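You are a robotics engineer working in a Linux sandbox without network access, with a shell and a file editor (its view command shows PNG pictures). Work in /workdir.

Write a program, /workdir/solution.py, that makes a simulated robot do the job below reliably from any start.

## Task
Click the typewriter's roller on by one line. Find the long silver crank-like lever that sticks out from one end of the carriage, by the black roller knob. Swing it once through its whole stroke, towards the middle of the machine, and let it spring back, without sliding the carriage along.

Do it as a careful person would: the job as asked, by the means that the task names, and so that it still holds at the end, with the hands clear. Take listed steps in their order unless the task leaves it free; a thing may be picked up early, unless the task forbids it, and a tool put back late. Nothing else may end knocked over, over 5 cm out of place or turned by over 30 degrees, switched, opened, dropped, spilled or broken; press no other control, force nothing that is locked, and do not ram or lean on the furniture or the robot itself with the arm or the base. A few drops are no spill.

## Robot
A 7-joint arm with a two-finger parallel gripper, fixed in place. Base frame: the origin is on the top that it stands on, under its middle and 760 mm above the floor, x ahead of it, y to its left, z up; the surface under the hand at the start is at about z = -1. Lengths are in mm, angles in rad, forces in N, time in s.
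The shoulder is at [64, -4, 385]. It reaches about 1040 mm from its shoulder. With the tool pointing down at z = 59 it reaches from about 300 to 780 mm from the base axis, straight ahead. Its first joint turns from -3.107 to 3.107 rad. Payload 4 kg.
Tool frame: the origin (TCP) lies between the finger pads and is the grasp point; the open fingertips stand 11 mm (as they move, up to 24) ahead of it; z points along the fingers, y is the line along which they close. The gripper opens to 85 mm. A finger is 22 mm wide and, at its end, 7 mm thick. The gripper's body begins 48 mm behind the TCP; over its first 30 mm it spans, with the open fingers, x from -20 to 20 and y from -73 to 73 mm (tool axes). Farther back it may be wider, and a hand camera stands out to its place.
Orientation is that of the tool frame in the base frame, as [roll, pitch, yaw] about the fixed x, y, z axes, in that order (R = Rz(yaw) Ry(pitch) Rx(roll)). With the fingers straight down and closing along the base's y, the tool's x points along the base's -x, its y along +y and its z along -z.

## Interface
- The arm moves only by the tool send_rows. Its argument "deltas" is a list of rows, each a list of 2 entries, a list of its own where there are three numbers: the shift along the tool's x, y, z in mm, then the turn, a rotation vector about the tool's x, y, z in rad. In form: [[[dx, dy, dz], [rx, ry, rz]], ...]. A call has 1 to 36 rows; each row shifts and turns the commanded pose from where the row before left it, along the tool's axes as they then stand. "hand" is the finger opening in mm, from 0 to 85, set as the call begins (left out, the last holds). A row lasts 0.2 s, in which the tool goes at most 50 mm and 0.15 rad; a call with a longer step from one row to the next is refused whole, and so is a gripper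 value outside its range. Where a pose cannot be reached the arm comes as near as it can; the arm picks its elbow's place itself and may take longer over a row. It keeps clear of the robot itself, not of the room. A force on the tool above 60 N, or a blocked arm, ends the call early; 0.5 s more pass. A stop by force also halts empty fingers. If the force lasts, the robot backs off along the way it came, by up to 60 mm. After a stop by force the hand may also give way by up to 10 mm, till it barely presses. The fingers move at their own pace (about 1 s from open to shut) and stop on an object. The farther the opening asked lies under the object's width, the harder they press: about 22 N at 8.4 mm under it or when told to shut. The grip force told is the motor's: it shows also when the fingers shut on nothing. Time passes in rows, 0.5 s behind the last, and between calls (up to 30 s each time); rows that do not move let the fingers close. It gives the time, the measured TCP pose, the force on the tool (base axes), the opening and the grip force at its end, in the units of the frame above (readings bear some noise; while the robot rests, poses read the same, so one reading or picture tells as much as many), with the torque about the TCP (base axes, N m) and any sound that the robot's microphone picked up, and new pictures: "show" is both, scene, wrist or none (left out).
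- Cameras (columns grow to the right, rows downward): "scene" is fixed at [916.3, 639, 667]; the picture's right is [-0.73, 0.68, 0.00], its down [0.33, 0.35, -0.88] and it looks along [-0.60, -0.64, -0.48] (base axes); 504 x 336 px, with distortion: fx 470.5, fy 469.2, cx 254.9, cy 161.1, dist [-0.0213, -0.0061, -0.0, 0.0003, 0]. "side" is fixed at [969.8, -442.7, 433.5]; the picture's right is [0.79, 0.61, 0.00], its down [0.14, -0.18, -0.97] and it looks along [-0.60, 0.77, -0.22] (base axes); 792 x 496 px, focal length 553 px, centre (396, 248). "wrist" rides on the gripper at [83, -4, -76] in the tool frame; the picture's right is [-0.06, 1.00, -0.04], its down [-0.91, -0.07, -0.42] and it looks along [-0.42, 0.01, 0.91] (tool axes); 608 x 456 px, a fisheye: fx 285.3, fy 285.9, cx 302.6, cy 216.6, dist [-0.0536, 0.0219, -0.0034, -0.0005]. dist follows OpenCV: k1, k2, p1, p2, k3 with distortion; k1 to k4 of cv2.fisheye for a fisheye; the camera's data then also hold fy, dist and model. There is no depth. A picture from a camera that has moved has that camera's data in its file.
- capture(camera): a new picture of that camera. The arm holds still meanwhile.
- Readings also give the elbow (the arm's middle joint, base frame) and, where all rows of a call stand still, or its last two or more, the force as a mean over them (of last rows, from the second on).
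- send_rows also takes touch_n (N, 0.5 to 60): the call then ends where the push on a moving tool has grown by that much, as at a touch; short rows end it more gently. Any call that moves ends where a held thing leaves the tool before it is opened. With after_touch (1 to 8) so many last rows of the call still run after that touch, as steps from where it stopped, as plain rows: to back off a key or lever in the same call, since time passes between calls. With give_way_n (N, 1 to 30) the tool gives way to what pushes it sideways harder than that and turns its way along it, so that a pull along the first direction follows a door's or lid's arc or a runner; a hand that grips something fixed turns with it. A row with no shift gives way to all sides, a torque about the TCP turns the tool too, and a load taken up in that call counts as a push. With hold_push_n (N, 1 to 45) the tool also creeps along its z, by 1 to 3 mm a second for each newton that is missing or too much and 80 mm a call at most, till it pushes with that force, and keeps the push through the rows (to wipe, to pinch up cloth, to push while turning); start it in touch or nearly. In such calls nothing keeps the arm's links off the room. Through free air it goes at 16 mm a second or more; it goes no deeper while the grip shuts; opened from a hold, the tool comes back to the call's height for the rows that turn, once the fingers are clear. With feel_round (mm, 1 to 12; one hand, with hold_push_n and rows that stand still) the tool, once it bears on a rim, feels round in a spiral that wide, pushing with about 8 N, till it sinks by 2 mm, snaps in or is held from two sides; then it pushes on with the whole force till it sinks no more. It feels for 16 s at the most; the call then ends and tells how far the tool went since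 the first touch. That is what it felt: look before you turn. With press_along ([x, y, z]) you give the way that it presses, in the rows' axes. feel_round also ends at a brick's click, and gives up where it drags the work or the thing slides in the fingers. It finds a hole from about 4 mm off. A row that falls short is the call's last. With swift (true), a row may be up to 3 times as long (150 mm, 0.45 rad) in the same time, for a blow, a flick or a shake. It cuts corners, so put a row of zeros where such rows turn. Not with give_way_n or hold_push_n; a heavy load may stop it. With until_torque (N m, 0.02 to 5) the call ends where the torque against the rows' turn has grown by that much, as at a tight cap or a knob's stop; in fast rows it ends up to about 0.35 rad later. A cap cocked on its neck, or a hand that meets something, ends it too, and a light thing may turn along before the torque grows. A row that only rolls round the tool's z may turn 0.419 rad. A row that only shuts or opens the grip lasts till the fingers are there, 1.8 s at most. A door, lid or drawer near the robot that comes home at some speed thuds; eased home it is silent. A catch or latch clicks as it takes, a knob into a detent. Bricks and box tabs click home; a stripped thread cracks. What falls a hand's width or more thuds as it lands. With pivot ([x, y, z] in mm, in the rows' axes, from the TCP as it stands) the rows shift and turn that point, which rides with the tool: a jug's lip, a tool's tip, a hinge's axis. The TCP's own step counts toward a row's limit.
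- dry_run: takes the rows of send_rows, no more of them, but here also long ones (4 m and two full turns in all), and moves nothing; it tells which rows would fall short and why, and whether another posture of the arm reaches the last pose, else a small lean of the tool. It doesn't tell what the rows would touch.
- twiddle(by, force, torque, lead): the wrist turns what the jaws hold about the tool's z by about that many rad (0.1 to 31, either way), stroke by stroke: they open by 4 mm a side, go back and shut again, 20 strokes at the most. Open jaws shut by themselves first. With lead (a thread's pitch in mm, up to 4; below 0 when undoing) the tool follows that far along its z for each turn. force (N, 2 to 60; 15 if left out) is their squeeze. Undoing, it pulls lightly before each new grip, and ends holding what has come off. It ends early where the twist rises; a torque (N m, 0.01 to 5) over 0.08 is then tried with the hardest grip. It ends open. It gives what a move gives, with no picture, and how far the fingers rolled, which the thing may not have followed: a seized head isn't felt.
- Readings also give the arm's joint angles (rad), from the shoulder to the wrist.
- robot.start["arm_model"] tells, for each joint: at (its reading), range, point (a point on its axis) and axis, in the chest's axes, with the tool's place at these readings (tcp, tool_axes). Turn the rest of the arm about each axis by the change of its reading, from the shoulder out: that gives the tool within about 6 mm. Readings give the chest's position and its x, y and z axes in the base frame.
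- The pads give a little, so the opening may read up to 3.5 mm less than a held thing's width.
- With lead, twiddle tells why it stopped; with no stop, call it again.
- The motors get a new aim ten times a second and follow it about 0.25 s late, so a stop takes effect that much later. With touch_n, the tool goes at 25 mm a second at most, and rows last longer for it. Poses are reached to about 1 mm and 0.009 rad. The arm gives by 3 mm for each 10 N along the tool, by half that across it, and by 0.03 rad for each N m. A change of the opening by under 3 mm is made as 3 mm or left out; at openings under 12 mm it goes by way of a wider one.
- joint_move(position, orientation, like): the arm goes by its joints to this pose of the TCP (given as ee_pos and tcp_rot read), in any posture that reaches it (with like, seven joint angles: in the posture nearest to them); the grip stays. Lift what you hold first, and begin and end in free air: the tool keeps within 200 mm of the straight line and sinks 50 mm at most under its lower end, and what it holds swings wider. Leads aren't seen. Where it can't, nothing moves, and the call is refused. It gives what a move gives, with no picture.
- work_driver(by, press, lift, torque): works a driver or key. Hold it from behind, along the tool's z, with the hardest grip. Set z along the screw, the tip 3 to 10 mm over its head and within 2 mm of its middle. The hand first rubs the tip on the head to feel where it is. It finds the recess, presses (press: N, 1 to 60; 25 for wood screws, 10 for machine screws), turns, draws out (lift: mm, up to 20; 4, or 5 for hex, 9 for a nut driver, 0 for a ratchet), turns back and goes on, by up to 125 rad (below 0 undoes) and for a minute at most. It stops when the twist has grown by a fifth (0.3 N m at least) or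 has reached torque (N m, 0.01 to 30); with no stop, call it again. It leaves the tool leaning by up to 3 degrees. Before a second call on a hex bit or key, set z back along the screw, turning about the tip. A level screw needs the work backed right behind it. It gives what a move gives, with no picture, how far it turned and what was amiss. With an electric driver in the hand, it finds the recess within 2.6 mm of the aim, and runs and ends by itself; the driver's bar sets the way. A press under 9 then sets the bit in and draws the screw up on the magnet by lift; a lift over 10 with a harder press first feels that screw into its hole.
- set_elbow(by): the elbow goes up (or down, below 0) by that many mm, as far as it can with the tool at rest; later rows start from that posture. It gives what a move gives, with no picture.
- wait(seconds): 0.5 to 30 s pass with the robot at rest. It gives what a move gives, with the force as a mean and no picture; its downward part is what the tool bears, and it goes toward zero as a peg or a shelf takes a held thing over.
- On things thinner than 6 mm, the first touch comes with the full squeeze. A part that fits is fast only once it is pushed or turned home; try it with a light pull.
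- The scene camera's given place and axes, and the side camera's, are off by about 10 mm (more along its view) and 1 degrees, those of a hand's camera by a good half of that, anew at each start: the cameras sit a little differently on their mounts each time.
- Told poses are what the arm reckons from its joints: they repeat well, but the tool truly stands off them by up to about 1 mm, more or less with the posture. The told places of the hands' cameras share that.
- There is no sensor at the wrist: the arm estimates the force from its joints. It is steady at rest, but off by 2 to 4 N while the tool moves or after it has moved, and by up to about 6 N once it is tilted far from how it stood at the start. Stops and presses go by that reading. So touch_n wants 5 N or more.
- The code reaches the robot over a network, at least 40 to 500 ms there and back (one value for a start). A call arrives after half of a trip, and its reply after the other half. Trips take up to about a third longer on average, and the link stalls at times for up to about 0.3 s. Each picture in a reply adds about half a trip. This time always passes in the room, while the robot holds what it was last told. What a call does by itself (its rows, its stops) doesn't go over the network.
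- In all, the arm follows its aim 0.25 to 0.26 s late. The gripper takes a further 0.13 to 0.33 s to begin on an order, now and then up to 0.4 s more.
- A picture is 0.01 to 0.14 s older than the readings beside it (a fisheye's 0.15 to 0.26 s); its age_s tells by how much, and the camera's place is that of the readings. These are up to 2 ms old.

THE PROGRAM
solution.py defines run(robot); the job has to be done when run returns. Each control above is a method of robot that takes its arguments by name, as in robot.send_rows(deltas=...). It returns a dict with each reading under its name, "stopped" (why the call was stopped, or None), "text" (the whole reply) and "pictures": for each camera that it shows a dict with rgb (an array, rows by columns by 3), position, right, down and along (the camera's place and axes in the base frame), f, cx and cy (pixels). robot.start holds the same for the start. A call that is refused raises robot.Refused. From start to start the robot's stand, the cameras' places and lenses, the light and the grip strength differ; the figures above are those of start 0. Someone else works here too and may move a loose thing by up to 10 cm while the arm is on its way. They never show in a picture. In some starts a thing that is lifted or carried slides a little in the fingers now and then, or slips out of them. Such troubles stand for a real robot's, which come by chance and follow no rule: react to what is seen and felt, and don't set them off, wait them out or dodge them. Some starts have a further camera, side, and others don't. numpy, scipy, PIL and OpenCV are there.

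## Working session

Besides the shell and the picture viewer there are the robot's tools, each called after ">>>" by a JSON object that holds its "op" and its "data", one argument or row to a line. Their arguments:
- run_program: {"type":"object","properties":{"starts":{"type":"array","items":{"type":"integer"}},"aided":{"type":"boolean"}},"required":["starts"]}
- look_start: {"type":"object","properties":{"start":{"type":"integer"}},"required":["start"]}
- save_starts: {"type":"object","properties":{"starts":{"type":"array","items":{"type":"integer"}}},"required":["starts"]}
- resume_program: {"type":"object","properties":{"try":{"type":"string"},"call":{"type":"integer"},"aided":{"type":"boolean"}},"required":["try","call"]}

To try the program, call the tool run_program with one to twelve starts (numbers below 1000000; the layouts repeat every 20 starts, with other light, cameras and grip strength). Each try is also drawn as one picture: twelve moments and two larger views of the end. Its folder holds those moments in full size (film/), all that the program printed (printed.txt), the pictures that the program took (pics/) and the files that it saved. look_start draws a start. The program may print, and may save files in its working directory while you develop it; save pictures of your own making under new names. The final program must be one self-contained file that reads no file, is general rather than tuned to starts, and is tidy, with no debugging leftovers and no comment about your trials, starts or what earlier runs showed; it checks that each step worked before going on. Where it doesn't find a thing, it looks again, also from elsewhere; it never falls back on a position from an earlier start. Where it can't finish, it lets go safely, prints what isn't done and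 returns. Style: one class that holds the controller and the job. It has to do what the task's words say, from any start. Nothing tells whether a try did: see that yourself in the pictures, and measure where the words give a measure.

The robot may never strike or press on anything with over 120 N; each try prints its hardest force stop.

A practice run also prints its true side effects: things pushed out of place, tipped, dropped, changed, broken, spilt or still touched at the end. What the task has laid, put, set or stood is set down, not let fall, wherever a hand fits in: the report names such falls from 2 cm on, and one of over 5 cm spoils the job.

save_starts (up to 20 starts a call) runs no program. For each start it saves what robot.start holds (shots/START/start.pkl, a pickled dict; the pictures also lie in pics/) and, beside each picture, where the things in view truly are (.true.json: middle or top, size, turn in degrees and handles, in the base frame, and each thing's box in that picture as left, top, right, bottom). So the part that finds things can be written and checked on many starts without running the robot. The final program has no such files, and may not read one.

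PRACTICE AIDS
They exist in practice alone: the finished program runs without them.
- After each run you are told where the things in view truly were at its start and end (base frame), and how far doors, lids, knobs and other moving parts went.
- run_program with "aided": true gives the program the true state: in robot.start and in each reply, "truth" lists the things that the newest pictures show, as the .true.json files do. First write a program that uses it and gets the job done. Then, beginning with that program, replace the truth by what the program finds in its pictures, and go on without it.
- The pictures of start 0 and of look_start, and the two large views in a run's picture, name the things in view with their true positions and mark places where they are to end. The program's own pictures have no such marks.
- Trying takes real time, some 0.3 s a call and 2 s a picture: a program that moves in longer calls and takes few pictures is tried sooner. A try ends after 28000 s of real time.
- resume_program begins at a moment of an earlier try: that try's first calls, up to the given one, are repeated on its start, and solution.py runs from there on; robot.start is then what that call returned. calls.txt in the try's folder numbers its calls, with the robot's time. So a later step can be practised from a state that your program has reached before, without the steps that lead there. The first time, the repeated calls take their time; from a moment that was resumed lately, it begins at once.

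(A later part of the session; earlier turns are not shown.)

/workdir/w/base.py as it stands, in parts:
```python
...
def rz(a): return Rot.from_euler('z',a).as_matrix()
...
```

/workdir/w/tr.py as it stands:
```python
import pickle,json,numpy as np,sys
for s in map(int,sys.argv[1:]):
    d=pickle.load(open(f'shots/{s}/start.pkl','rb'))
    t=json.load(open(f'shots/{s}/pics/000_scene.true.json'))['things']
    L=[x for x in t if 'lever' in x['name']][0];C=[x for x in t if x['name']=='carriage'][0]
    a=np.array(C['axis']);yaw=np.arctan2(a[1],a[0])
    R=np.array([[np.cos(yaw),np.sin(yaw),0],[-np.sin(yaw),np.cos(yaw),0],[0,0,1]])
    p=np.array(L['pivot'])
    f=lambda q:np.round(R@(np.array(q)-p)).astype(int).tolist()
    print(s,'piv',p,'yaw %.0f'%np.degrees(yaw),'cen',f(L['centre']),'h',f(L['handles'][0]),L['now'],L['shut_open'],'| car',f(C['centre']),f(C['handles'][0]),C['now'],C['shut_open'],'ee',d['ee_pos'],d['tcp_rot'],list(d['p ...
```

```bash
cd /workdir; python3 w/tr.py $(seq 20 59) | cut -c1-215 | sed 's/-0.0 \[0.0, 30.0\]//; s/\[-102.0, 101.0\]//' | awk 'NR%3==1'; python3 -c "
import json,glob,pickle,numpy as np
exec(open('w/base.py').read())
st={};th=[];ns=0
for s in range(60):
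    seen={}
    for f in glob.glob(f'shots/{s}/pics/*.true.json'):
        for x in json.load(open(f))['things']: seen[x['name']]=x
    ns+=len(glob.glob(f'shots/{s}/pics/*side.png'))
    L=seen['carriage return lever'];C=seen['carriage'];yaw=np.arctan2(C['axis'][1],C['axis'][0]);P=np.array(L['pivot'])
    for n,x in seen.items():
        if 'now' in x: st.setdefault(n,[]).append(x['now'])
        elif x['size'][2]>50: th.append((s,n,np.round(rz(-yaw)@(np.array(x['centre'])-P))[:2].tolist(),x['size'],x['foot_top_z'][1]-P[2]))
    st.setdefault('_r',[]).append(round(np.linalg.norm(np.array(C['centre'])-P),1));st.setdefault('_z',[]).append(P[2])
print(ns)
for n,v in st.items():
    if 'key' not in n and 'type bar' not in n: print(n,len(v),min(v),max(v))
for t in th: print(t)
"
```

```text
20 piv [683.  14. 138.] yaw -133 cen [-29, -49, 4] h [-48, -80, 7]  | car [142, 9, -35] [4, -18, -14] -59.0  ee [510.3, -68.6, 399.1] [-3.142, 0.002, 3.141] ['scene', 'wrist', 'side'] 
23 piv [699. -44. 131.] yaw -137 cen [-29, -50, 5] h [-48, -81, 7]  | car [142, 9, -35] [4, -18, -14] -59.0  ee [453.0, 142.2, 476.0] [3.142, 0.0, -3.14] ['scene', 'wrist', 'side'] 6
26 piv [671. -32. 133.] yaw -133 cen [-29, -50, 4] h [-48, -80, 7]  | car [142, 8, -36] [4, -19, -14] -59.0  ee [428.8, -165.0, 483.4] [3.14, -0.002, 3.14] ['scene', 'wrist', 'side'] 1
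29 piv [493. 454. 138.] yaw -89 cen [-29, -49, 5] h [-49, -80, 7]  | car [142, 8, -35] [4, -17, -14] -59.0  ee [79.6, 368.0, 486.9] [-3.141, 0.0, 3.142] ['scene', 'wrist', 'side'] 2
32 piv [541. 419. 132.] yaw -96 cen [-29, -50, 5] h [-48, -81, 7]  | car [142, 8, -35] [4, -19, -14] -59.0  ee [290.0, 356.2, 401.3] [-3.141, 0.0, -3.141] ['scene', 'wrist', 'side'] 16
35 piv [633.  31. 134.] yaw -131 cen [-29, -50, 4] h [-48, -81, 7]  | car [142, 8, -36] [4, -18, -14] -59.0  ee [447.1, -178.3, 415.5] [3.141, 0.004, 3.138] ['scene', 'wrist', 'side'] 
38 piv [ -63. -606.  134.] yaw 138 cen [-29, -50, 4] h [-48, -81, 7]  | car [141, 8, -35] [4, -18, -14] -59.0  ee [188.7, -325.6, 463.5] [-3.141, 0.0, 3.141] ['scene', 'wrist', 'side']
41 piv [503. 428. 130.] yaw -92 cen [-28, -50, 5] h [-48, -81, 7]  | car [143, 9, -35] [5, -19, -14] -59.0  ee [86.6, 367.0, 494.7] [3.142, 0.0, 3.14] ['scene', 'wrist', 'side'] 2
44 piv [649.  -4. 132.] yaw -134 cen [-28, -50, 4] h [-48, -80, 7]  | car [142, 9, -35] [5, -18, -14] -59.0  ee [340.0, 309.4, 399.9] [-3.142, 0.0, 3.141] ['scene', 'wrist', 'side'] 4
47 piv [-104. -603.  130.] yaw 135 cen [-28, -49, 4] h [-48, -81, 7]  | car [143, 8, -36] [4, -18, -14] -59.0  ee [85.7, -451.9, 412.1] [-3.142, 0.0, -3.142] ['scene', 'wrist', 'side']
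50 piv [637.  36. 137.] yaw -132 cen [-29, -50, 4] h [-48, -81, 7]  | car [142, 9, -36] [4, -18, -14] -59.0  ee [368.7, 74.2, 501.6] [-3.141, 0.0, -3.142] ['scene', 'wrist', 'side'] 16
53 piv [ -60. -601.  130.] yaw 137 cen [-28, -50, 5] h [-48, -81, 7]  | car [142, 8, -35] [4, -18, -14] -59.0  ee [384.9, -355.2, 455.7] [-3.14, 0.002, -3.14] ['scene', 'wrist', 'side'
56 piv [641. -29. 138.] yaw -136 cen [-29, -50, 4] h [-48, -81, 7]  | car [142, 8, -35] [5, -18, -14] -59.0  ee [441.7, -247.9, 415.3] [-3.141, 0.0, -3.141] ['scene', 'wrist', 'side'] 
59 piv [ -85. -600.  137.] yaw 137 cen [-30, -50, 5] h [-49, -81, 7]  | car [141, 8, -35] [4, -18, -14] -59.0  ee [108.6, -360.0, 467.1] [-3.142, 0.0, 3.14] ['scene', 'wrist', 'side'] 
60
carriage return lever 60 -0.0 -0.0
carriage 60 -59.0 -59.0
_r 60 145.5 147.5
_z 60 130.0 138.0
ribbon cover lid 45 88.2 88.2
line end margin stop 25 0.0 0.0
paper release lever 23 0.0 0.0
full ribbon spool 25 0.0 0.0
paper bail 40 -0.0 -0.0
full spool ribbon 25 -0.0 -0.0
ribbon carrier 25 -0.0 -0.0
thin spool ribbon 32 -0.0 -0.0
platen knob 24 0.0 0.0
thin ribbon spool 33 -0.0 -0.0
line start margin stop 10 0.0 0.0
carriage release lever 6 -0.0 -0.0
paper guide 13 12.0 12.0
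type basket 11 0.0 0.0
touch control lever 2 9.0 9.0
(1, 'tumbler', [-87.0, -257.0], [80.0, 78.0, 92.0], np.float64(-45.0))
(2, 'paperback', [-133.0, -259.0], [28.0, 112.0, 178.0], np.float64(40.0))
(9, 'paperback', [-125.0, -245.0], [22.0, 128.0, 198.0], np.float64(60.0))
(10, 'paperback', [341.0, 185.0], [22.0, 112.0, 178.0], np.float64(40.0))
(17, 'paperback', [-114.0, -251.0], [28.0, 112.0, 178.0], np.float64(40.0))
(19, 'desk calendar', [-103.0, -253.0], [130.0, 84.0, 130.0], np.float64(-8.0))
(24, 'paperback', [-119.0, -233.0], [22.0, 128.0, 198.0], np.float64(60.0))
(32, 'paperback', [-74.0, -257.0], [28.0, 112.0, 178.0], np.float64(41.0))
(42, 'paperback', [-133.0, -259.0], [28.0, 112.0, 178.0], np.float64(40.0))
(44, 'paperback', [-119.0, -233.0], [22.0, 128.0, 198.0], np.float64(60.0))
(59, 'desk calendar', [-103.0, -253.0], [130.0, 84.0, 130.0], np.float64(-8.0))
```

```bash
cd /workdir; cat > w/main.py <<'E'
"""Advance a typewriter's roller by one line with its carriage return lever.

The lever's spring is stronger than what holds the carriage, so a plain push would slide the
carriage.  The half-open jaws are therefore used like a spanner: one finger outside the lever's
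tab, one inside its arm.  Turning the hand about the lever's pivot swings the lever without
pushing the carriage, and turning it back lets the spring bring the lever home.

Machine frame (mm): origin at the lever's pivot, x along the carriage to the typist's right,
y away from the typist, z up.  A "frame" is that origin in the base frame and its yaw.
"""
from itertools import combinations, permutations

import cv2
import numpy as np
from scipy.optimize import least_squares
from scipy.spatial.transform import Rotation

# The typewriter's shape, in the machine frame.
PIVOT_HEIGHT = 135.0
PATCHES = [  # look, (x from, x to, y from, y to), z, weight
    ("dark", (25, 265, -32, 0), -20, 1.5),       # roller
    ("dark", (90, 310, -220, -150), -80, 1.0),   # keys
    ("green", (90, 310, -220, -150), -80, 1.0),
    ("dark", (85, 315, -125, -55), -40, 0.7),    # spools and type bars
    ("red", (0, 28, 12, 40), 7, 0.5),            # caps of the margin stops
    ("red", (259, 287, 12, 40), 7, 0.5),
    ("light", (-50, 25, -240, -90), -135, 0.7),  # the desk around it
    ("light", (60, 340, -320, -265), -135, 0.5),
    ("light", (370, 430, -240, 0), -135, 0.4),
    ("light", (0, 340, 90, 150), -135, 0.4),
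]
CAPS = np.array([[13.5, 25.5, 7.0], [272.5, 25.5, 7.0]])
ARM = np.array([  # the middle line of the lever's flat arm: x, y, z, half width
    [-15.7, -17.0, 4.0, 3.8], [-20.6, -31.2, 6.6, 3.6], [-27.2, -50.1, 6.8, 3.4],
    [-32.4, -64.2, 5.4, 3.1], [-36.0, -73.5, 3.9, 2.9]])
STROKE = 30.0  # degrees

# The spanner hold.
OPENING = 48.0
HOLD = np.array([-33.0, -58.6, 16.0])  # the TCP, with the lever at rest
HOLD_YAW = 32.6    # degrees from the machine's y to the tool's x when both fingers bear
SLACK = 15.0       # degrees by which the hand is turned back to pass over the lever freely
HOVER = 85.0       # height above the hold from which the hand goes down
BACK_PULL = 1.7    # the hand aims this far outward, which keeps the carriage on its ratchet
BEARING = 0.3      # N m from which the fingers count as bearing on the lever
MAX_TWIST = 3.5    # N m

# Hand poses for looking: TCP, then yaw, lean and roll in degrees.
HIGH_VIEWS = [((160, -120, 280), 0, 10, 0), ((40, -120, 280), 0, 10, 0)]
CALIBRATION_VIEWS = [((10, -70, 220), 55, 10, -15), ((130, -100, 210), -25, -8, -5),
                     ((90, -100, 190), 0, 35, 5)]
CLOSE_VIEWS = [((150, -80, 170), 0, 12, -15), ((50, -80, 150), 10, 12, 0),
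               ((-35, -65, 140), 18, 5, 8)]
STILL = [[0, 0, 0], [0, 0, 0]]


def about_z(degrees):
    return Rotation.from_euler("z", degrees, degrees=True).as_matrix()


def to_base(frame, points):
    return frame[0] + np.asarray(points, float) @ about_z(frame[1]).T


def to_machine(frame, points):
    return (np.asarray(points, float) - frame[0]) @ about_z(frame[1])


def hand_pose(frame, point, yaw, lean=0.0, roll=0.0):
    """A pose with the fingers down; at yaw 0 the hand camera is on the side away from the typist."""
    tilt = Rotation.from_euler("xy", [roll, lean], degrees=True).as_matrix()
    return to_base(frame, point), about_z(frame[1] + 90 + yaw) @ np.diag([1.0, -1, -1]) @ tilt


def camera_pose(picture):
    """The camera's place and axes, corrected by the picture's mount error if it has one."""
    axes = np.column_stack([picture["right"], picture["down"], picture["along"]])
    error = picture.get("mount", np.zeros(6))
    return picture["position"] + axes @ error[:3], axes @ Rotation.from_rotvec(error[3:]).as_matrix()


def lens(picture):
    matrix = np.array([[picture["f"], 0, picture["cx"]],
                       [0, picture.get("fy", picture["f"]), picture["cy"]], [0, 0, 1.0]])
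    return matrix, np.asarray(picture.get("dist", np.zeros(4)), float), picture.get("model") == "fisheye"


def project(picture, points):
    """Pixels of points in the base frame; far outside the picture for those out of view."""
    place, axes = camera_pose(picture)
    matrix, dist, fisheye = lens(picture)
    local = (points - place) @ axes
    radius = np.hypot(local[..., 0], local[..., 1]) + 1e-9
    angle = np.arctan2(radius, local[..., 2])
    ideal = angle if fisheye else np.tan(angle)
    bent = ideal * np.polyval([*dist[:4 if fisheye else 2][::-1], 1], ideal ** 2)
    pixels = local[..., :2] * (bent / radius)[..., None] * np.diag(matrix)[:2] + matrix[:2, 2]
    return np.where(angle[..., None] < 1.1, pixels, -1000.0)


def camera_rays(picture, pixels):
    """Unit rays through pixels, in the camera's own axes."""
    if not len(pixels):
        return np.zeros((0, 3))
    matrix, dist, fisheye = lens(picture)
    undistort = cv2.fisheye.undistortPoints if fisheye else cv2.undistortPoints
    flat = undistort(np.array(pixels, float).reshape(-1, 1, 2), matrix, dist).reshape(-1, 2)
    rays = np.column_stack([flat, np.ones(len(flat))])
    return rays / np.linalg.norm(rays, axis=1, keepdims=True)


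def sample(picture, image, points):
    """An image's values at a two-dimensional array of points; 0 where they are out of view."""
    return cv2.remap(image, project(picture, points).astype(np.float32), None, cv2.INTER_LINEAR)


def triangulate(pictures, pixels):
    """The point that is nearest to the rays through one pixel of each picture."""
    matrix, vector = 1e-9 * np.eye(3), np.zeros(3)
    for picture, pixel in zip(pictures, pixels):
        place, axes = camera_pose(picture)
        ray = axes @ camera_rays(picture, [pixel])[0]
        across = np.eye(3) - np.outer(ray, ray)
        matrix, vector = matrix + across, vector + across @ place
    return np.linalg.solve(matrix, vector)


def balanced(picture):
    """The picture's colours, scaled so that its bright parts are white at 1."""
    rgb = cv2.GaussianBlur(picture["rgb"].astype(np.float32), (0, 0), 0.7)
    grey = rgb.min(axis=2)
    low, high = np.percentile(grey, [80, 95])
    return rgb / np.maximum(rgb[(grey >= low) & (grey <= high)].mean(axis=0), 1)


def redness(rgb):
    """How much a colour is a pure red, as against brown or orange."""
    red, green, blue = cv2.split(rgb)
    return red - np.maximum(green, blue) - 0.5 * np.abs(green - blue)


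def looks(picture):
    """Images that tell how well each pixel fits each of the looks named in PATCHES."""
    rgb = balanced(picture)
    red, green, blue = cv2.split(cv2.GaussianBlur(rgb, (0, 0), 2))
    pure_red = np.clip(5 * redness(rgb) / (rgb[..., 0] + 0.15) - 1.2, 0, 1)
    return {"dark": np.clip((0.4 - rgb.max(axis=2)) / 0.2, -1, 1),
            "light": np.clip((rgb.min(axis=2) - 0.4) / 0.2, -1, 1),
            "green": np.clip(20 * (green - np.maximum(red, 0.9 * blue)) / (green + 0.15), -1, 1),
            "red": cv2.dilate(pure_red, np.ones((7, 7), np.uint8))}


def rough_frames(pictures, count=3):
    """The likeliest places of the typewriter, by laying its patches over the whole desk."""
    cell = 8.0
    x, y = np.meshgrid(*[np.arange(-1100, 1101, cell)] * 2)
    all_looks = [looks(picture) for picture in pictures]
    layers = [sum(sample(picture, seen[look], np.dstack([x, y, np.full_like(x, PIVOT_HEIGHT + z)]))
                  for picture, seen in zip(pictures, all_looks)) for look, _, z, _ in PATCHES]
    offsets = np.dstack(np.meshgrid(*[np.arange(-62, 63) * cell] * 2))
    best, best_yaw = np.full(x.shape, -np.inf), np.zeros(x.shape)
    for yaw in range(0, 360, 6):
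        u, v = np.moveaxis(offsets @ about_z(yaw)[:2, :2], 2, 0)
        score = 0
        for layer, (_, (x0, x1, y0, y1), _, weight) in zip(layers, PATCHES):
            patch = ((u >= x0) & (u <= x1) & (v >= y0) & (v <= y1)).astype(np.float32)
            score = score + cv2.filter2D(layer, -1, weight * patch / patch.sum())
        best_yaw[score > best] = yaw
        best = np.maximum(best, score)
    best[(np.hypot(x, y) < 300) | (np.hypot(x, y) > 900)] = -np.inf
    frames = []
    for _ in range(count):
        at = np.unravel_index(np.argmax(best), best.shape)
        frames.append((np.array([x[at], y[at], PIVOT_HEIGHT]), best_yaw[at], best[at]))
        best[np.hypot(x - x[at], y - y[at]) < 120] = -np.inf
    return frames


def red_spots(picture):
    """The middles of the small red spots in a picture."""
    rgb = balanced(picture)
    red = redness(rgb)
    count, labels, stats, _ = cv2.connectedComponentsWithStats(
        (red > 0.25 * (rgb[..., 0] + 0.15)).astype(np.uint8))
    spots = []
    for label in range(1, count):
        if 6 <= stats[label, cv2.CC_STAT_AREA] <= 2500:
            rows, columns = np.nonzero(labels == label)
            strength = red[rows, columns]
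            if strength.max() > 0.15:
                weights = np.clip(strength / strength.max() - 0.25, 0, 0.3)
                spots.append(np.average([columns, rows], axis=1, weights=weights))
    return np.reshape(spots, (-1, 2))


def red_points(pictures, tolerance):
    """Points at about the caps' height that all pictures show as a red spot, within so many pixels."""
    spots = [red_spots(picture) for picture in pictures]
    if not all(len(found) for found in spots):
        return []
    points = []
    for first in spots[0]:
        for last in spots[-1]:
            point = triangulate([pictures[0], pictures[-1]], [first, last])
            misses = [np.linalg.norm(found - project(picture, point), axis=1)
                      for picture, found in zip(pictures, spots)]
            if abs(point[2] - PIVOT_HEIGHT) < 60 and max(miss.min() for miss in misses) < tolerance:
                points.append(triangulate(pictures, [f[m.argmin()] for f, m in zip(spots, misses)]))
    return points


def likeness(pictures, frame):
    """How well the pictures fit a typewriter in this frame, from -1 to 1."""
    total = 0.0
    for picture in pictures:
        seen = looks(picture)
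        for look, (x0, x1, y0, y1), z, weight in PATCHES:
            x, y = np.meshgrid(np.linspace(x0, x1, 15), np.linspace(y0, y1, 15))
            points = to_base(frame, np.dstack([x, y, np.full_like(x, z)]))
            total += weight * sample(picture, seen[look], points).mean()
    return total / len(pictures) / sum(patch[3] for patch in PATCHES)


def frame_from_caps(pictures, tolerance):
    """The machine's frame from the red caps at both ends of its carriage, or None."""
    frames = []
    for left, right in permutations(red_points(pictures, tolerance), 2):
        span = right - left
        if 0.7 < np.linalg.norm(span) / (CAPS[1, 0] - CAPS[0, 0]) < 1.15 and abs(span[2]) < 25:
            yaw = np.degrees(np.arctan2(span[1], span[0]))
            frames.append((left - about_z(yaw) @ CAPS[0], yaw))
    scores = [likeness(pictures, frame) for frame in frames]
    return frames[int(np.argmax(scores))] if frames and max(scores) > 0.4 else None
E
cat > w/t3.py <<'E'
import sys,json,pickle,time
from main import *
def tru(s):
    t=json.load(open(f'shots/{s}/pics/000_scene.true.json'))['things']
    L=[x for x in t if 'return lever' in x['name']][0];C=[x for x in t if x['name']=='carriage'][0]
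    return np.array(L['pivot']),np.degrees(np.arctan2(C['axis'][1],C['axis'][0]))
for s in range(int(sys.argv[1]),int(sys.argv[2])):
    d=pickle.load(open(f'shots/{s}/start.pkl','rb')); F=tru(s); out=f'{s}'
    for cams in (['scene','wrist'],['scene','wrist','side']):
        t=time.process_time();fr=rough_frames([d['pictures'][c] for c in cams])
        e=to_machine(F,fr[0][0])[:2];ey=(fr[0][1]-F[1]+180)%360-180
        out+=f" | {e.round()} {ey:.0f} {[round(float(f[2]),1) for f in fr]} {'BAD' if np.linalg.norm(e)>60 or abs(ey)>15 else ''}"
    print(out,'%.1fs'%(time.process_time()-t))
E
python3 w/t3.py 0 30 > w/o1 & python3 w/t3.py 30 60 > w/o2; wait; cat w/o1 w/o2
```

```text
0 | [ 6. -4.] 1 [9.4, 5.7, 5.4]  | [ 6. -4.] 1 [10.7, 6.6, 6.2]  2.0s
1 | [  1. -18.] 2 [8.1, 5.3, 5.2]  | [  1. -18.] 2 [11.3, 7.1, 6.8]  2.1s
2 | [-10.   2.] 2 [8.9, 5.8, 5.0]  | [-10.   2.] 2 [10.8, 6.0, 5.3]  2.0s
3 | [-7. 17.] -1 [7.8, 5.1, 4.6]  | [-18.  17.] -1 [9.9, 6.0, 5.8]  2.0s
4 | [-2.  2.] 2 [8.7, 4.7, 4.4]  | [-13.   2.] 2 [12.2, 6.4, 5.7]  2.0s
5 | [ 7. 13.] -3 [10.1, 5.9, 5.3]  | [ 7. 13.] -3 [14.5, 8.1, 7.5]  2.0s
6 | [5. 1.] 1 [10.0, 5.7, 5.7]  | [5. 1.] 1 [13.3, 7.1, 7.1]  2.0s
7 | [ 2. 15.] -3 [8.1, 5.1, 4.1]  | [-4.  9.] -3 [11.3, 6.6, 5.7]  2.1s
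8 | [ -4. -10.] 0 [9.3, 6.1, 5.7]  | [-15.  -8.] 0 [11.5, 7.6, 7.5]  2.0s
9 | [ 2. -1.] -1 [8.4, 5.7, 5.1]  | [-6. -1.] -1 [11.4, 6.7, 5.6]  2.0s
10 | [-5.  5.] 0 [8.6, 4.9, 4.5]  | [-5.  5.] 0 [11.1, 5.5, 5.2]  2.0s
11 | [ 9. 18.] -1 [9.8, 5.6, 4.9]  | [ 3. 12.] -1 [13.1, 7.9, 7.6]  2.0s
12 | [ 5. 16.] -0 [9.5, 5.7, 4.6]  | [-2. 15.] -0 [11.2, 6.2, 5.8]  2.1s
13 | [15. -4.] 1 [8.8, 5.7, 4.9]  | [15.  7.] 1 [12.3, 7.0, 6.3]  2.1s
14 | [ -0. -23.] 1 [9.7, 6.4, 5.6]  | [ -0. -23.] 1 [11.2, 6.9, 5.9]  2.0s
15 | [ 6. -2.] -1 [7.7, 4.6, 4.5]  | [ 6. -2.] -1 [9.0, 5.8, 5.1]  2.0s
16 | [14. 19.] -2 [8.8, 4.9, 4.4]  | [ 8. 13.] -2 [10.3, 5.9, 5.1]  2.1s
17 | [9. 4.] -3 [7.5, 4.3, 4.1]  | [-7. -4.] 3 [10.6, 6.1, 6.1]  2.0s
18 | [ 0. 19.] -0 [10.0, 5.5, 5.5]  | [ 0. 19.] -0 [11.4, 5.6, 5.2]  1.9s
19 | [ 3. 19.] -5 [4.5, 3.4, 3.2]  | [2. 8.] 1 [7.8, 4.4, 4.0]  2.0s
20 | [ 6. -4.] 1 [9.6, 4.9, 4.7]  | [ 6. -4.] 1 [11.5, 6.0, 5.1]  1.9s
21 | [-0.  5.] 2 [9.6, 5.8, 5.4]  | [-0.  5.] 2 [11.1, 5.8, 5.5]  1.9s
22 | [ -2. -22.] 2 [9.7, 6.8, 6.0]  | [ -2. -22.] 2 [11.8, 7.5, 6.8]  2.2s
23 | [ 5. -5.] -1 [7.9, 4.7, 4.3]  | [ 5. -5.] -1 [12.1, 6.4, 5.2]  2.2s
24 | [ 3. -4.] 2 [9.2, 6.1, 5.6]  | [ 3. -4.] 2 [13.8, 7.7, 7.7]  2.2s
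25 | [-10.   7.] -3 [6.1, 3.6, 3.0]  | [ -4. -10.] 3 [9.6, 6.3, 5.2]  2.2s
26 | [5. 1.] 1 [8.2, 5.5, 5.1]  | [5. 1.] 1 [12.7, 7.7, 7.5]  2.2s
27 | [ 2. 15.] -3 [8.8, 5.2, 4.8]  | [ 2. 15.] -3 [10.0, 6.8, 5.6]  2.2s
28 | [ 6. 17.] 0 [9.6, 5.4, 4.7]  | [-7.  7.] 0 [13.4, 7.7, 6.5]  2.2s
29 | [ 2. -1.] -1 [8.7, 5.3, 5.2]  | [ 2. -1.] -1 [12.0, 6.4, 6.3]  2.1s
30 | [18. 15.] 0 [9.1, 5.9, 5.6]  | [18.  4.] 0 [12.9, 8.0, 7.3]  2.0s
31 | [14. 13.] -1 [8.9, 5.2, 5.2]  | [ 3. 12.] -1 [10.2, 6.2, 6.0]  2.0s
32 | [ 8. -8.] -0 [9.5, 5.8, 5.3]  | [ 8. -8.] -0 [11.2, 7.1, 6.2]  2.0s
33 | [ 3. -4.] 1 [8.9, 5.1, 4.8]  | [-2.  2.] 1 [11.4, 6.2, 5.8]  2.0s
34 | [ -8. -22.] 1 [8.2, 5.3, 5.1]  | [ -7. -14.] 1 [10.6, 6.8, 6.8]  2.0s
35 | [-5. 10.] -1 [7.5, 4.4, 4.1]  | [-5. 10.] -1 [12.0, 6.8, 6.1]  2.0s
36 | [ 3. -4.] -2 [8.3, 4.8, 4.4]  | [-3.  1.] -2 [9.9, 6.0, 5.1]  2.0s
37 | [ -6. -12.] 3 [8.0, 5.4, 4.9]  | [ 0. 12.] -3 [11.3, 6.4, 6.1]  2.0s
38 | [5. 2.] -0 [6.4, 3.8, 3.6]  | [-6.  2.] -0 [10.8, 6.2, 5.7]  2.0s
39 | [-3. 14.] 1 [8.9, 5.2, 4.8]  | [2. 8.] 1 [13.7, 7.4, 6.7]  2.0s
40 | [-11.   2.] 1 [8.7, 4.8, 4.8]  | [1. 2.] 1 [11.2, 5.4, 5.4]  2.0s
41 | [-8.  5.] 2 [9.3, 6.7, 5.7]  | [-16.   4.] 2 [12.5, 7.9, 7.7]  2.0s
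42 | [ 11. -12.] 2 [9.0, 6.4, 5.2]  | [  4. -17.] 2 [12.1, 7.3, 7.0]  2.1s
43 | [ 5. -5.] -1 [8.5, 5.1, 5.1]  | [ 5. -5.] -1 [11.6, 6.5, 6.0]  2.0s
44 | [15.  8.] -4 [9.4, 6.9, 6.1]  | [15.  8.] -4 [12.2, 7.7, 7.1]  2.0s
45 | [19. 24.] -3 [6.2, 4.3, 4.2]  | [24.  7.] -3 [9.5, 6.2, 5.7]  2.0s
46 | [10. -5.] 1 [10.1, 6.2, 5.8]  | [10. -5.] 1 [11.2, 7.1, 6.4]  2.0s
47 | [-15. -13.] -3 [6.8, 3.7, 3.7]  | [-9. -8.] -3 [7.7, 4.7, 4.6]  2.0s
48 | [-0. 12.] 0 [8.4, 5.4, 5.3]  | [-2.  1.] 0 [11.3, 7.4, 6.3]  1.9s
49 | [-6. -1.] -1 [7.3, 4.6, 4.1]  | [-6. -1.] -1 [11.1, 6.5, 6.4]  1.9s
50 | [7. 5.] 0 [9.0, 6.1, 5.5]  | [12. -1.] 0 [13.7, 8.4, 8.3]  1.9s
51 | [ 3. 12.] -1 [8.6, 4.9, 4.8]  | [ 3. 12.] -1 [8.9, 5.7, 4.8]  1.9s
52 | [-1. -0.] -0 [10.5, 6.2, 5.8]  | [-1. -0.] -0 [14.1, 7.8, 7.2]  2.0s
53 | [ 4. 19.] -5 [3.1, 2.4, 2.2]  | [-19.  -3.] 1 [6.4, 3.9, 3.5]  2.2s
54 | [10. -7.] 1 [8.5, 6.1, 4.9]  | [10. -7.] 1 [11.1, 7.2, 6.1]  2.2s
55 | [23.  2.] -1 [9.5, 5.4, 4.9]  | [ 10. -19.] 5 [10.9, 6.8, 6.4]  2.2s
56 | [-3.  1.] -2 [8.7, 5.2, 4.8]  | [-3.  1.] -2 [10.8, 6.0, 5.4]  2.2s
57 | [-7.  4.] 3 [9.4, 5.3, 4.7]  | [-7.  4.] 3 [11.5, 5.8, 5.0]  2.2s
58 | [-7. -9.] -0 [6.2, 4.9, 4.3]  | [-6.  2.] -0 [9.3, 6.2, 5.7]  2.2s
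59 | [2. 8.] -5 [7.6, 4.9, 4.6]  | [2. 8.] -5 [11.0, 6.6, 5.8]  2.2s
```

```bash
cd /workdir; python3 - <<'E'
s=open('w/main.py').read()
s=s.replace("PIVOT_HEIGHT]), best_yaw[at], best[at]))","PIVOT_HEIGHT]), best_yaw[at]))")
s+='''

def arm_contrast(pictures, frame, shifts):
    """How clearly both edges of the resting lever's arm show, for each shift along the carriage."""
    line = np.vstack([np.linspace(a, b, 10, endpoint=False) for a, b in zip(ARM, ARM[1:])])
    middle = line[:, None, :3] + np.outer(shifts, [1, 0, 0])
    contrast = np.zeros(len(shifts))
    for picture in pictures:
        grey = np.log(balanced(picture).mean(axis=2) + 0.15)
        edges = []
        for side in (-1, 1):
            inside, outside = (
                sample(picture, grey, to_base(frame, middle + (line[:, None, 3:] + gap) * [side, 0, 0]))
                for gap in (-1.2, 1.2))
            edges.append(np.abs(cv2.blur(outside - inside, (1, 5))))
        contrast += np.sqrt(np.minimum(*edges)).mean(axis=0)
    return contrast / len(pictures)


def frame_from_lever(pictures, frame):
    """The frame moved along the carriage onto the lever itself; None if no resting lever shows."""
    shifts = np.arange(-60, 10, 0.25)
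    contrast = arm_contrast(pictures, frame, shifts)
    if contrast.max() < 1.6 * np.median(contrast):
        return None
    return to_base(frame, [shifts[contrast.argmax()], 0, 0]), frame[1]


def mount_error(pictures):
    """The hand camera's shift and turn on its bracket that make matching rays meet, or None."""
    finder, matcher = cv2.SIFT_create(900, contrastThreshold=0.02), cv2.BFMatcher()
    features = []
    for picture in pictures:
        points, codes = finder.detectAndCompute(cv2.cvtColor(picture["rgb"], cv2.COLOR_RGB2GRAY), None)
        pixels = np.array([point.pt for point in points]) - 0.25  # SIFT's upscaling offset
        features.append((pixels, camera_rays(picture, pixels), codes))
    matches = []
    for i, j in combinations(range(len(pictures)), 2):
        (pixels_i, rays_i, codes_i), (pixels_j, rays_j, codes_j) = features[i], features[j]
        baseline = np.linalg.norm(pictures[i]["position"] - pictures[j]["position"])
        if baseline < 25 or min(len(pixels_i), len(pixels_j)) < 2:
            continue
        for best, second in matcher.knnMatch(codes_i, codes_j, k=2):
            on_the_hand = np.linalg.norm(pixels_i[best.queryIdx] - pixels_j[best.trainIdx]) < 3
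            if best.distance < 0.7 * second.distance and not on_the_hand:
                matches.append((i, j, rays_i[best.queryIdx], rays_j[best.trainIdx]))
    if len(matches) < 100:
        return None
    firsts, seconds, first_rays, second_rays = map(np.array, zip(*matches))
    usual = np.array([7, 7, 7, 0.01, 0.01, 0.01])

    def misses(error):
        places, axes = map(np.array, zip(*[camera_pose({**p, "mount": error}) for p in pictures]))
        a = np.einsum("nij,nj->ni", axes[firsts], first_rays)
        b = np.einsum("nij,nj->ni", axes[seconds], second_rays)
        normals = np.cross(places[firsts] - places[seconds], [a, b])
        return pictures[0]["f"] * (normals[0] * b).sum(axis=1) / np.sqrt((normals ** 2).sum(axis=(0, 2)))

    error = np.zeros(6)
    for outlier_pixels in (3.0, 0.3):
        error = least_squares(lambda e: np.r_[misses(e), 0.2 * e / usual], error, x_scale=usual,
                              loss="cauchy", f_scale=outlier_pixels).x
    fits = np.mean(np.abs(misses(error)) < 0.6) > 0.4 and np.all(np.abs(error) < 6 * usual)
    return error if fits else None


def carriage_slide(before, after):
    """How far the carriage went against the keyboard between two (picture, frame) sightings."""
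    x, y = np.meshgrid(np.arange(30.0, 350), np.arange(-250.0, -130))
    keyboard = np.dstack([x, y, -65 + 0.5 * (y + 154)])
    images = [sample(picture, balanced(picture).mean(axis=2), to_base(frame, keyboard))
              for picture, frame in (before, after)]
    window = cv2.createHanningWindow(x.shape[::-1], cv2.CV_32F)
    return -cv2.phaseCorrelate(*images, window)[0][0]


class LineAdvance:
    """Drives the arm through the job; a step that fails raises RuntimeError."""

    def __init__(self, robot):
        self.robot = robot
        self.reading = robot.start
        self.aim = self.pose()
        self.mount = np.zeros(6)
        self.frame = None
        self.sighting = None
        self.at_lever = False
        self.swung = False

    # Motion

    def pose(self):
        axes = Rotation.from_euler("xyz", self.reading["tcp_rot"]).as_matrix()
        return np.array(self.reading["ee_pos"], float), axes

    def follow(self, poses, speed=40.0, turn=0.12, rest=0, **options):
        """Go through the poses in straight lines; True unless the arm was stopped or fell short."""
        rows = []
        place, axes = self.aim
        for goal, goal_axes in poses:
            twist = Rotation.from_matrix(axes.T @ goal_axes).as_rotvec()
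            count = int(np.ceil(max(np.linalg.norm(goal - place) / speed, np.linalg.norm(twist) / turn, 1)))
            for _ in range(count):
                rows.append([(axes.T @ (goal - place) / count).tolist(), (twist / count).tolist()])
                axes = axes @ Rotation.from_rotvec(twist / count).as_matrix()
            place = goal
        rows += [STILL] * rest
        for first in range(0, len(rows), 36):
            self.reading = self.robot.send_rows(deltas=rows[first:first + 36], **options)
            if self.reading["stopped"] or "short by" in self.reading["text"]:
                self.aim = self.pose()
                return False
        self.aim = poses[-1]
        return True

    def travel(self, pose):
        """Go to a high pose with the elbow up and the wrist unwound."""
        place, axes = pose
        if self.aim[0][2] < place[2] - 30:
            self.follow([(np.r_[self.aim[0][:2], place[2]], self.aim[1])])
        heading = np.arctan2(place[1], place[0])
        wrist = (np.arctan2(axes[1, 0], axes[0, 0]) - heading + np.pi) % (2 * np.pi) - np.pi
        try:
            self.reading = self.robot.joint_move(
                position=place.tolist(), orientation=Rotation.from_matrix(axes).as_euler("xyz").tolist(),
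                like=[float(heading), 0.4, 0.0, 1.3, 0.0, 1.4, float(wrist)])
            self.aim = pose if np.linalg.norm(self.pose()[0] - place) < 2 else self.pose()
        except self.robot.Refused:
            self.follow([pose])

    def hold_pose(self, swing, turn, pull=0.0, lift=0.0):
        """The hand at `swing` degrees along the lever's arc, itself turned by `turn` degrees."""
        return hand_pose(self.frame, about_z(swing) @ HOLD + [-pull, 0, lift], HOLD_YAW + turn)

    def hand_angles(self):
        """The measured counterparts of hold_pose's swing and turn."""
        place, axes = self.pose()
        x, y, _ = to_machine(self.frame, place)
        swing = np.angle(complex(x, y) / complex(*HOLD[:2]), deg=True)
        turn = Rotation.from_matrix(axes @ self.hold_pose(0, 0)[1].T).as_rotvec(degrees=True)[2]
        return swing, turn

    # Looking

    def look_from(self, pose, **options):
        self.follow([pose], rest=2, show="wrist", **options)
        if self.reading["stopped"]:
            raise RuntimeError(f"the arm was stopped while looking: {self.reading['stopped']}")
        return {**self.reading["pictures"]["wrist"], "mount": self.mount}

    def look_round(self, frame, views):
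        return [self.look_from(hand_pose(frame, *view), hand=OPENING) for view in views]

    def room_pictures(self):
        return [self.robot.capture(camera=name)["pictures"][name] for name in self.robot.start["pictures"]]

    def find_machine(self, room):
        """Find the typewriter from high above, and calibrate the hand camera over it."""
        for guess in rough_frames(room):
            self.travel(hand_pose(guess, *HIGH_VIEWS[0]))
            pictures = self.look_round(guess, HIGH_VIEWS)
            frame = frame_from_caps(pictures, tolerance=6)
            if frame is None:
                continue
            pictures += self.look_round(frame, CALIBRATION_VIEWS)
            mount = mount_error(pictures)
            if mount is None:
                return False
            self.frame, self.mount = frame, mount
            return True
        return False

    def find_lever(self):
        """Measure the resting lever's place from close by."""
        for _ in range(3):
            pictures = self.look_round(self.frame, CLOSE_VIEWS)
            frame = frame_from_caps(pictures, tolerance=2.5)
            if frame is None:
                continue
            cap = to_base(frame, CAPS[0])
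            moved = np.linalg.norm(frame[0] - self.frame[0])
            lever = frame_from_lever(pictures, frame)
            self.frame = lever or frame
            if lever is not None:
                self.cap, self.sighting = cap, (pictures[0], lever)
                return True
        return False

    def unmoved(self, picture):
        """Whether the near cap is still where it was measured."""
        misses = np.linalg.norm(red_spots(picture) - project(picture, self.cap), axis=1)
        distance = np.linalg.norm(self.cap - picture["position"])
        return bool(np.any(misses * distance / picture["f"] < 2.5))

    # The job

    def straddle(self):
        """Lower the jaws loosely round the lever; if that fails, the hand is above it again."""
        if not self.unmoved(self.look_from(self.hold_pose(0, -SLACK, lift=HOVER))):
            return False
        self.at_lever = True
        self.follow([self.hold_pose(0, -SLACK, lift=40)], speed=15)
        if self.follow([self.hold_pose(0, -SLACK)], speed=5, touch_n=7):
            if self.unmoved(self.look_from(self.aim)):
                return True
        self.withdraw()
        return False

    def swing(self):
        """Turn the hand step by step until the lever is felt to meet its stop.

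        The hand's turn drives the lever.  Its place only follows the arc from where it is
        measured to be, so no push along the carriage can build up.
        """
        free_force, free_twist = np.array(self.reading["wrist_force"]), self.reading["moment"][2]
        turn, bearing = -6.0, False
        self.follow([self.hold_pose(0, turn)], turn=0.06)
        swing, hand_turn = self.hand_angles()
        while turn < STROKE + 15:
            step = 2.0 if not bearing else 3.0 if swing < STROKE - 7 else 1.2
            turn += step
            moved = self.follow([self.hold_pose(swing + step * bearing, turn, BACK_PULL)], turn=0.03)
            last_turn = hand_turn
            swing, hand_turn = self.hand_angles()
            twist = free_twist - self.reading["moment"][2]
            force = np.linalg.norm(self.reading["wrist_force"] - free_force)
            self.swung = self.swung or (twist > BEARING and swing > 3)
            if not moved or force > 20:
                raise RuntimeError(f"the hand was obstructed {swing:.0f} degrees into the stroke")
            if twist > BEARING and swing > STROKE - 4 and hand_turn - last_turn < 0.35 * step:
                return
            if twist > MAX_TWIST:
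                raise RuntimeError(f"the lever jammed {swing:.0f} degrees into its stroke")
            if twist < BEARING and (self.swung or turn > 8):
                raise RuntimeError("the fingers have no hold on the lever")
            bearing = twist > BEARING
        raise RuntimeError("the lever's stop was not felt")

    def let_back(self, swing):
        """Give way to the lever's spring from `swing` degrees until the fingers are free of it."""
        drift = self.pose()[0] - self.hold_pose(swing, 0)[0]  # the machine creeps under the load
        self.frame = (self.frame[0] + drift * [1, 1, 0], self.frame[1])
        turn = self.hand_angles()[1]
        wound = Rotation.from_matrix(self.aim[1] @ self.pose()[1].T).as_rotvec(degrees=True)[2]
        arc = [self.hold_pose(swing * (1 - part), turn + wound - part * (swing + wound / 2), BACK_PULL)
               for part in np.linspace(0.1, 1, 10)]
        return self.follow(arc + [self.hold_pose(0, -6, BACK_PULL), self.hold_pose(0, -SLACK)], turn=0.07)

    def withdraw(self):
        """Lift the hand straight up, clear of the machine."""
        place, axes = self.aim
        self.follow([(np.r_[place[:2], self.frame[0][2] + HOLD[2] + HOVER + 40], axes)], speed=15)
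        self.at_lever = False

    def reach_lever(self):
        for attempt in range(4):
            room = self.room_pictures() if attempt else list(self.robot.start["pictures"].values())
            if not self.find_machine(room):
                continue
            for _ in range(3):
                if not self.find_lever():
                    break
                if self.straddle():
                    return
        raise RuntimeError("the carriage return lever was not found or could not be reached")

    def check(self):
        before = self.sighting
        if not self.find_lever():
            raise RuntimeError("the lever was swung, but is not seen back at rest")
        slide = carriage_slide(before, self.sighting)
        if abs(slide) > 1.5:
            raise RuntimeError(f"the lever was swung, but the carriage slid by {slide:.1f} mm")
        print(f"Done: the lever met its stop and is back at rest; the carriage moved {abs(slide):.1f} mm.")

    def run(self):
        try:
            self.reach_lever()
            self.swing()
            self.let_back(STROKE)
            self.withdraw()
            self.check()
        except (RuntimeError, self.robot.Refused) as trouble:
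            print(f"Not done: {trouble}.")
            if self.at_lever:
                self.let_back(max(self.hand_angles()[0], 0.0))
                self.withdraw()


def run(robot):
    LineAdvance(robot).run()
'''
open('w/main.py','w').write(s)
E
cat > w/devwrap.py <<'E'


# ---- development logging ----
import pickle as _pk
_run = run
class _Spy:
    def __init__(s, r): s.r = r; s.log = [dict(r.start, tag='start')]; s.start = r.start; s.Refused = r.Refused
    def __getattr__(s, n):
        def f(**k):
            import inspect
            d = getattr(s.r, n)(**k)
            s.log.append(dict(d, tag='/'.join(x.function for x in inspect.stack()[1:5] if x.function not in ('follow', 'run', 'look_from', 'look_round', '<listcomp>'))[:24], args=k, frame=s.job.frame, mount=s.job.mount))
            return d
        return f
def run(robot):
    spy = _Spy(robot); spy.job = LineAdvance(spy)
    try: spy.job.run()
    finally: _pk.dump(spy.log, open('log.pkl', 'wb'))
E
cat > w/rep.py <<'E'
import sys,pickle,json,re
from main import *
def tru(s):
    t=json.load(open(f'shots/{s%20}/pics/000_scene.true.json'))['things']
    L=[x for x in t if 'return lever' in x['name']][0];C=[x for x in t if x['name']=='carriage'][0]
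    return np.array(L['pivot']),np.degrees(np.arctan2(C['axis'][1],C['axis'][0]))
if __name__=='__main__':
  for r in sys.argv[1:]:
    log=pickle.load(open(r+'/log.pkl','rb'));F=tru(int(re.search(r'start(\d+)',r)[1]));print(r)
    for i,d in enumerate(log):
        if 'ee_pos' not in d: print(i,d['tag']);continue
        t={x['name']:x for x in d.get('truth',[])};L=t.get('carriage return lever');C=t.get('carriage')
        q=to_machine(F,d['ee_pos']);R=Rotation.from_euler('xyz',d['tcp_rot']).as_matrix()
        turn=Rotation.from_matrix(R@hand_pose(F,HOLD,HOLD_YAW)[1].T).as_rotvec(degrees=True)[2]
        fr=d.get('frame')
        print(i,d['tag'][:12],d['t'],q.round(1),'sw %.1f tu %.1f'%(np.angle(complex(*q[:2])/complex(*HOLD[:2]),deg=True),turn),'F',(np.array(d['wrist_force'])@about_z(F[1])).round(0),d['moment'][2],d['gripper_width'],'|',L and L['now'],L and to_machine(F,L['pivot']).round(),C and C['now'],fr and 'straddle' in d['tag'] and (to_machine(F,fr[0]).round(1),round(float(fr[1]-F[1]),1)) or '',d['stopped'] or '',[l[:80] for l in d['text'].split('\n') if 'heard' in l or 'short' in l] or '')
E
cat w/main.py w/devwrap.py > solution.py
```

```text
(no output)
```

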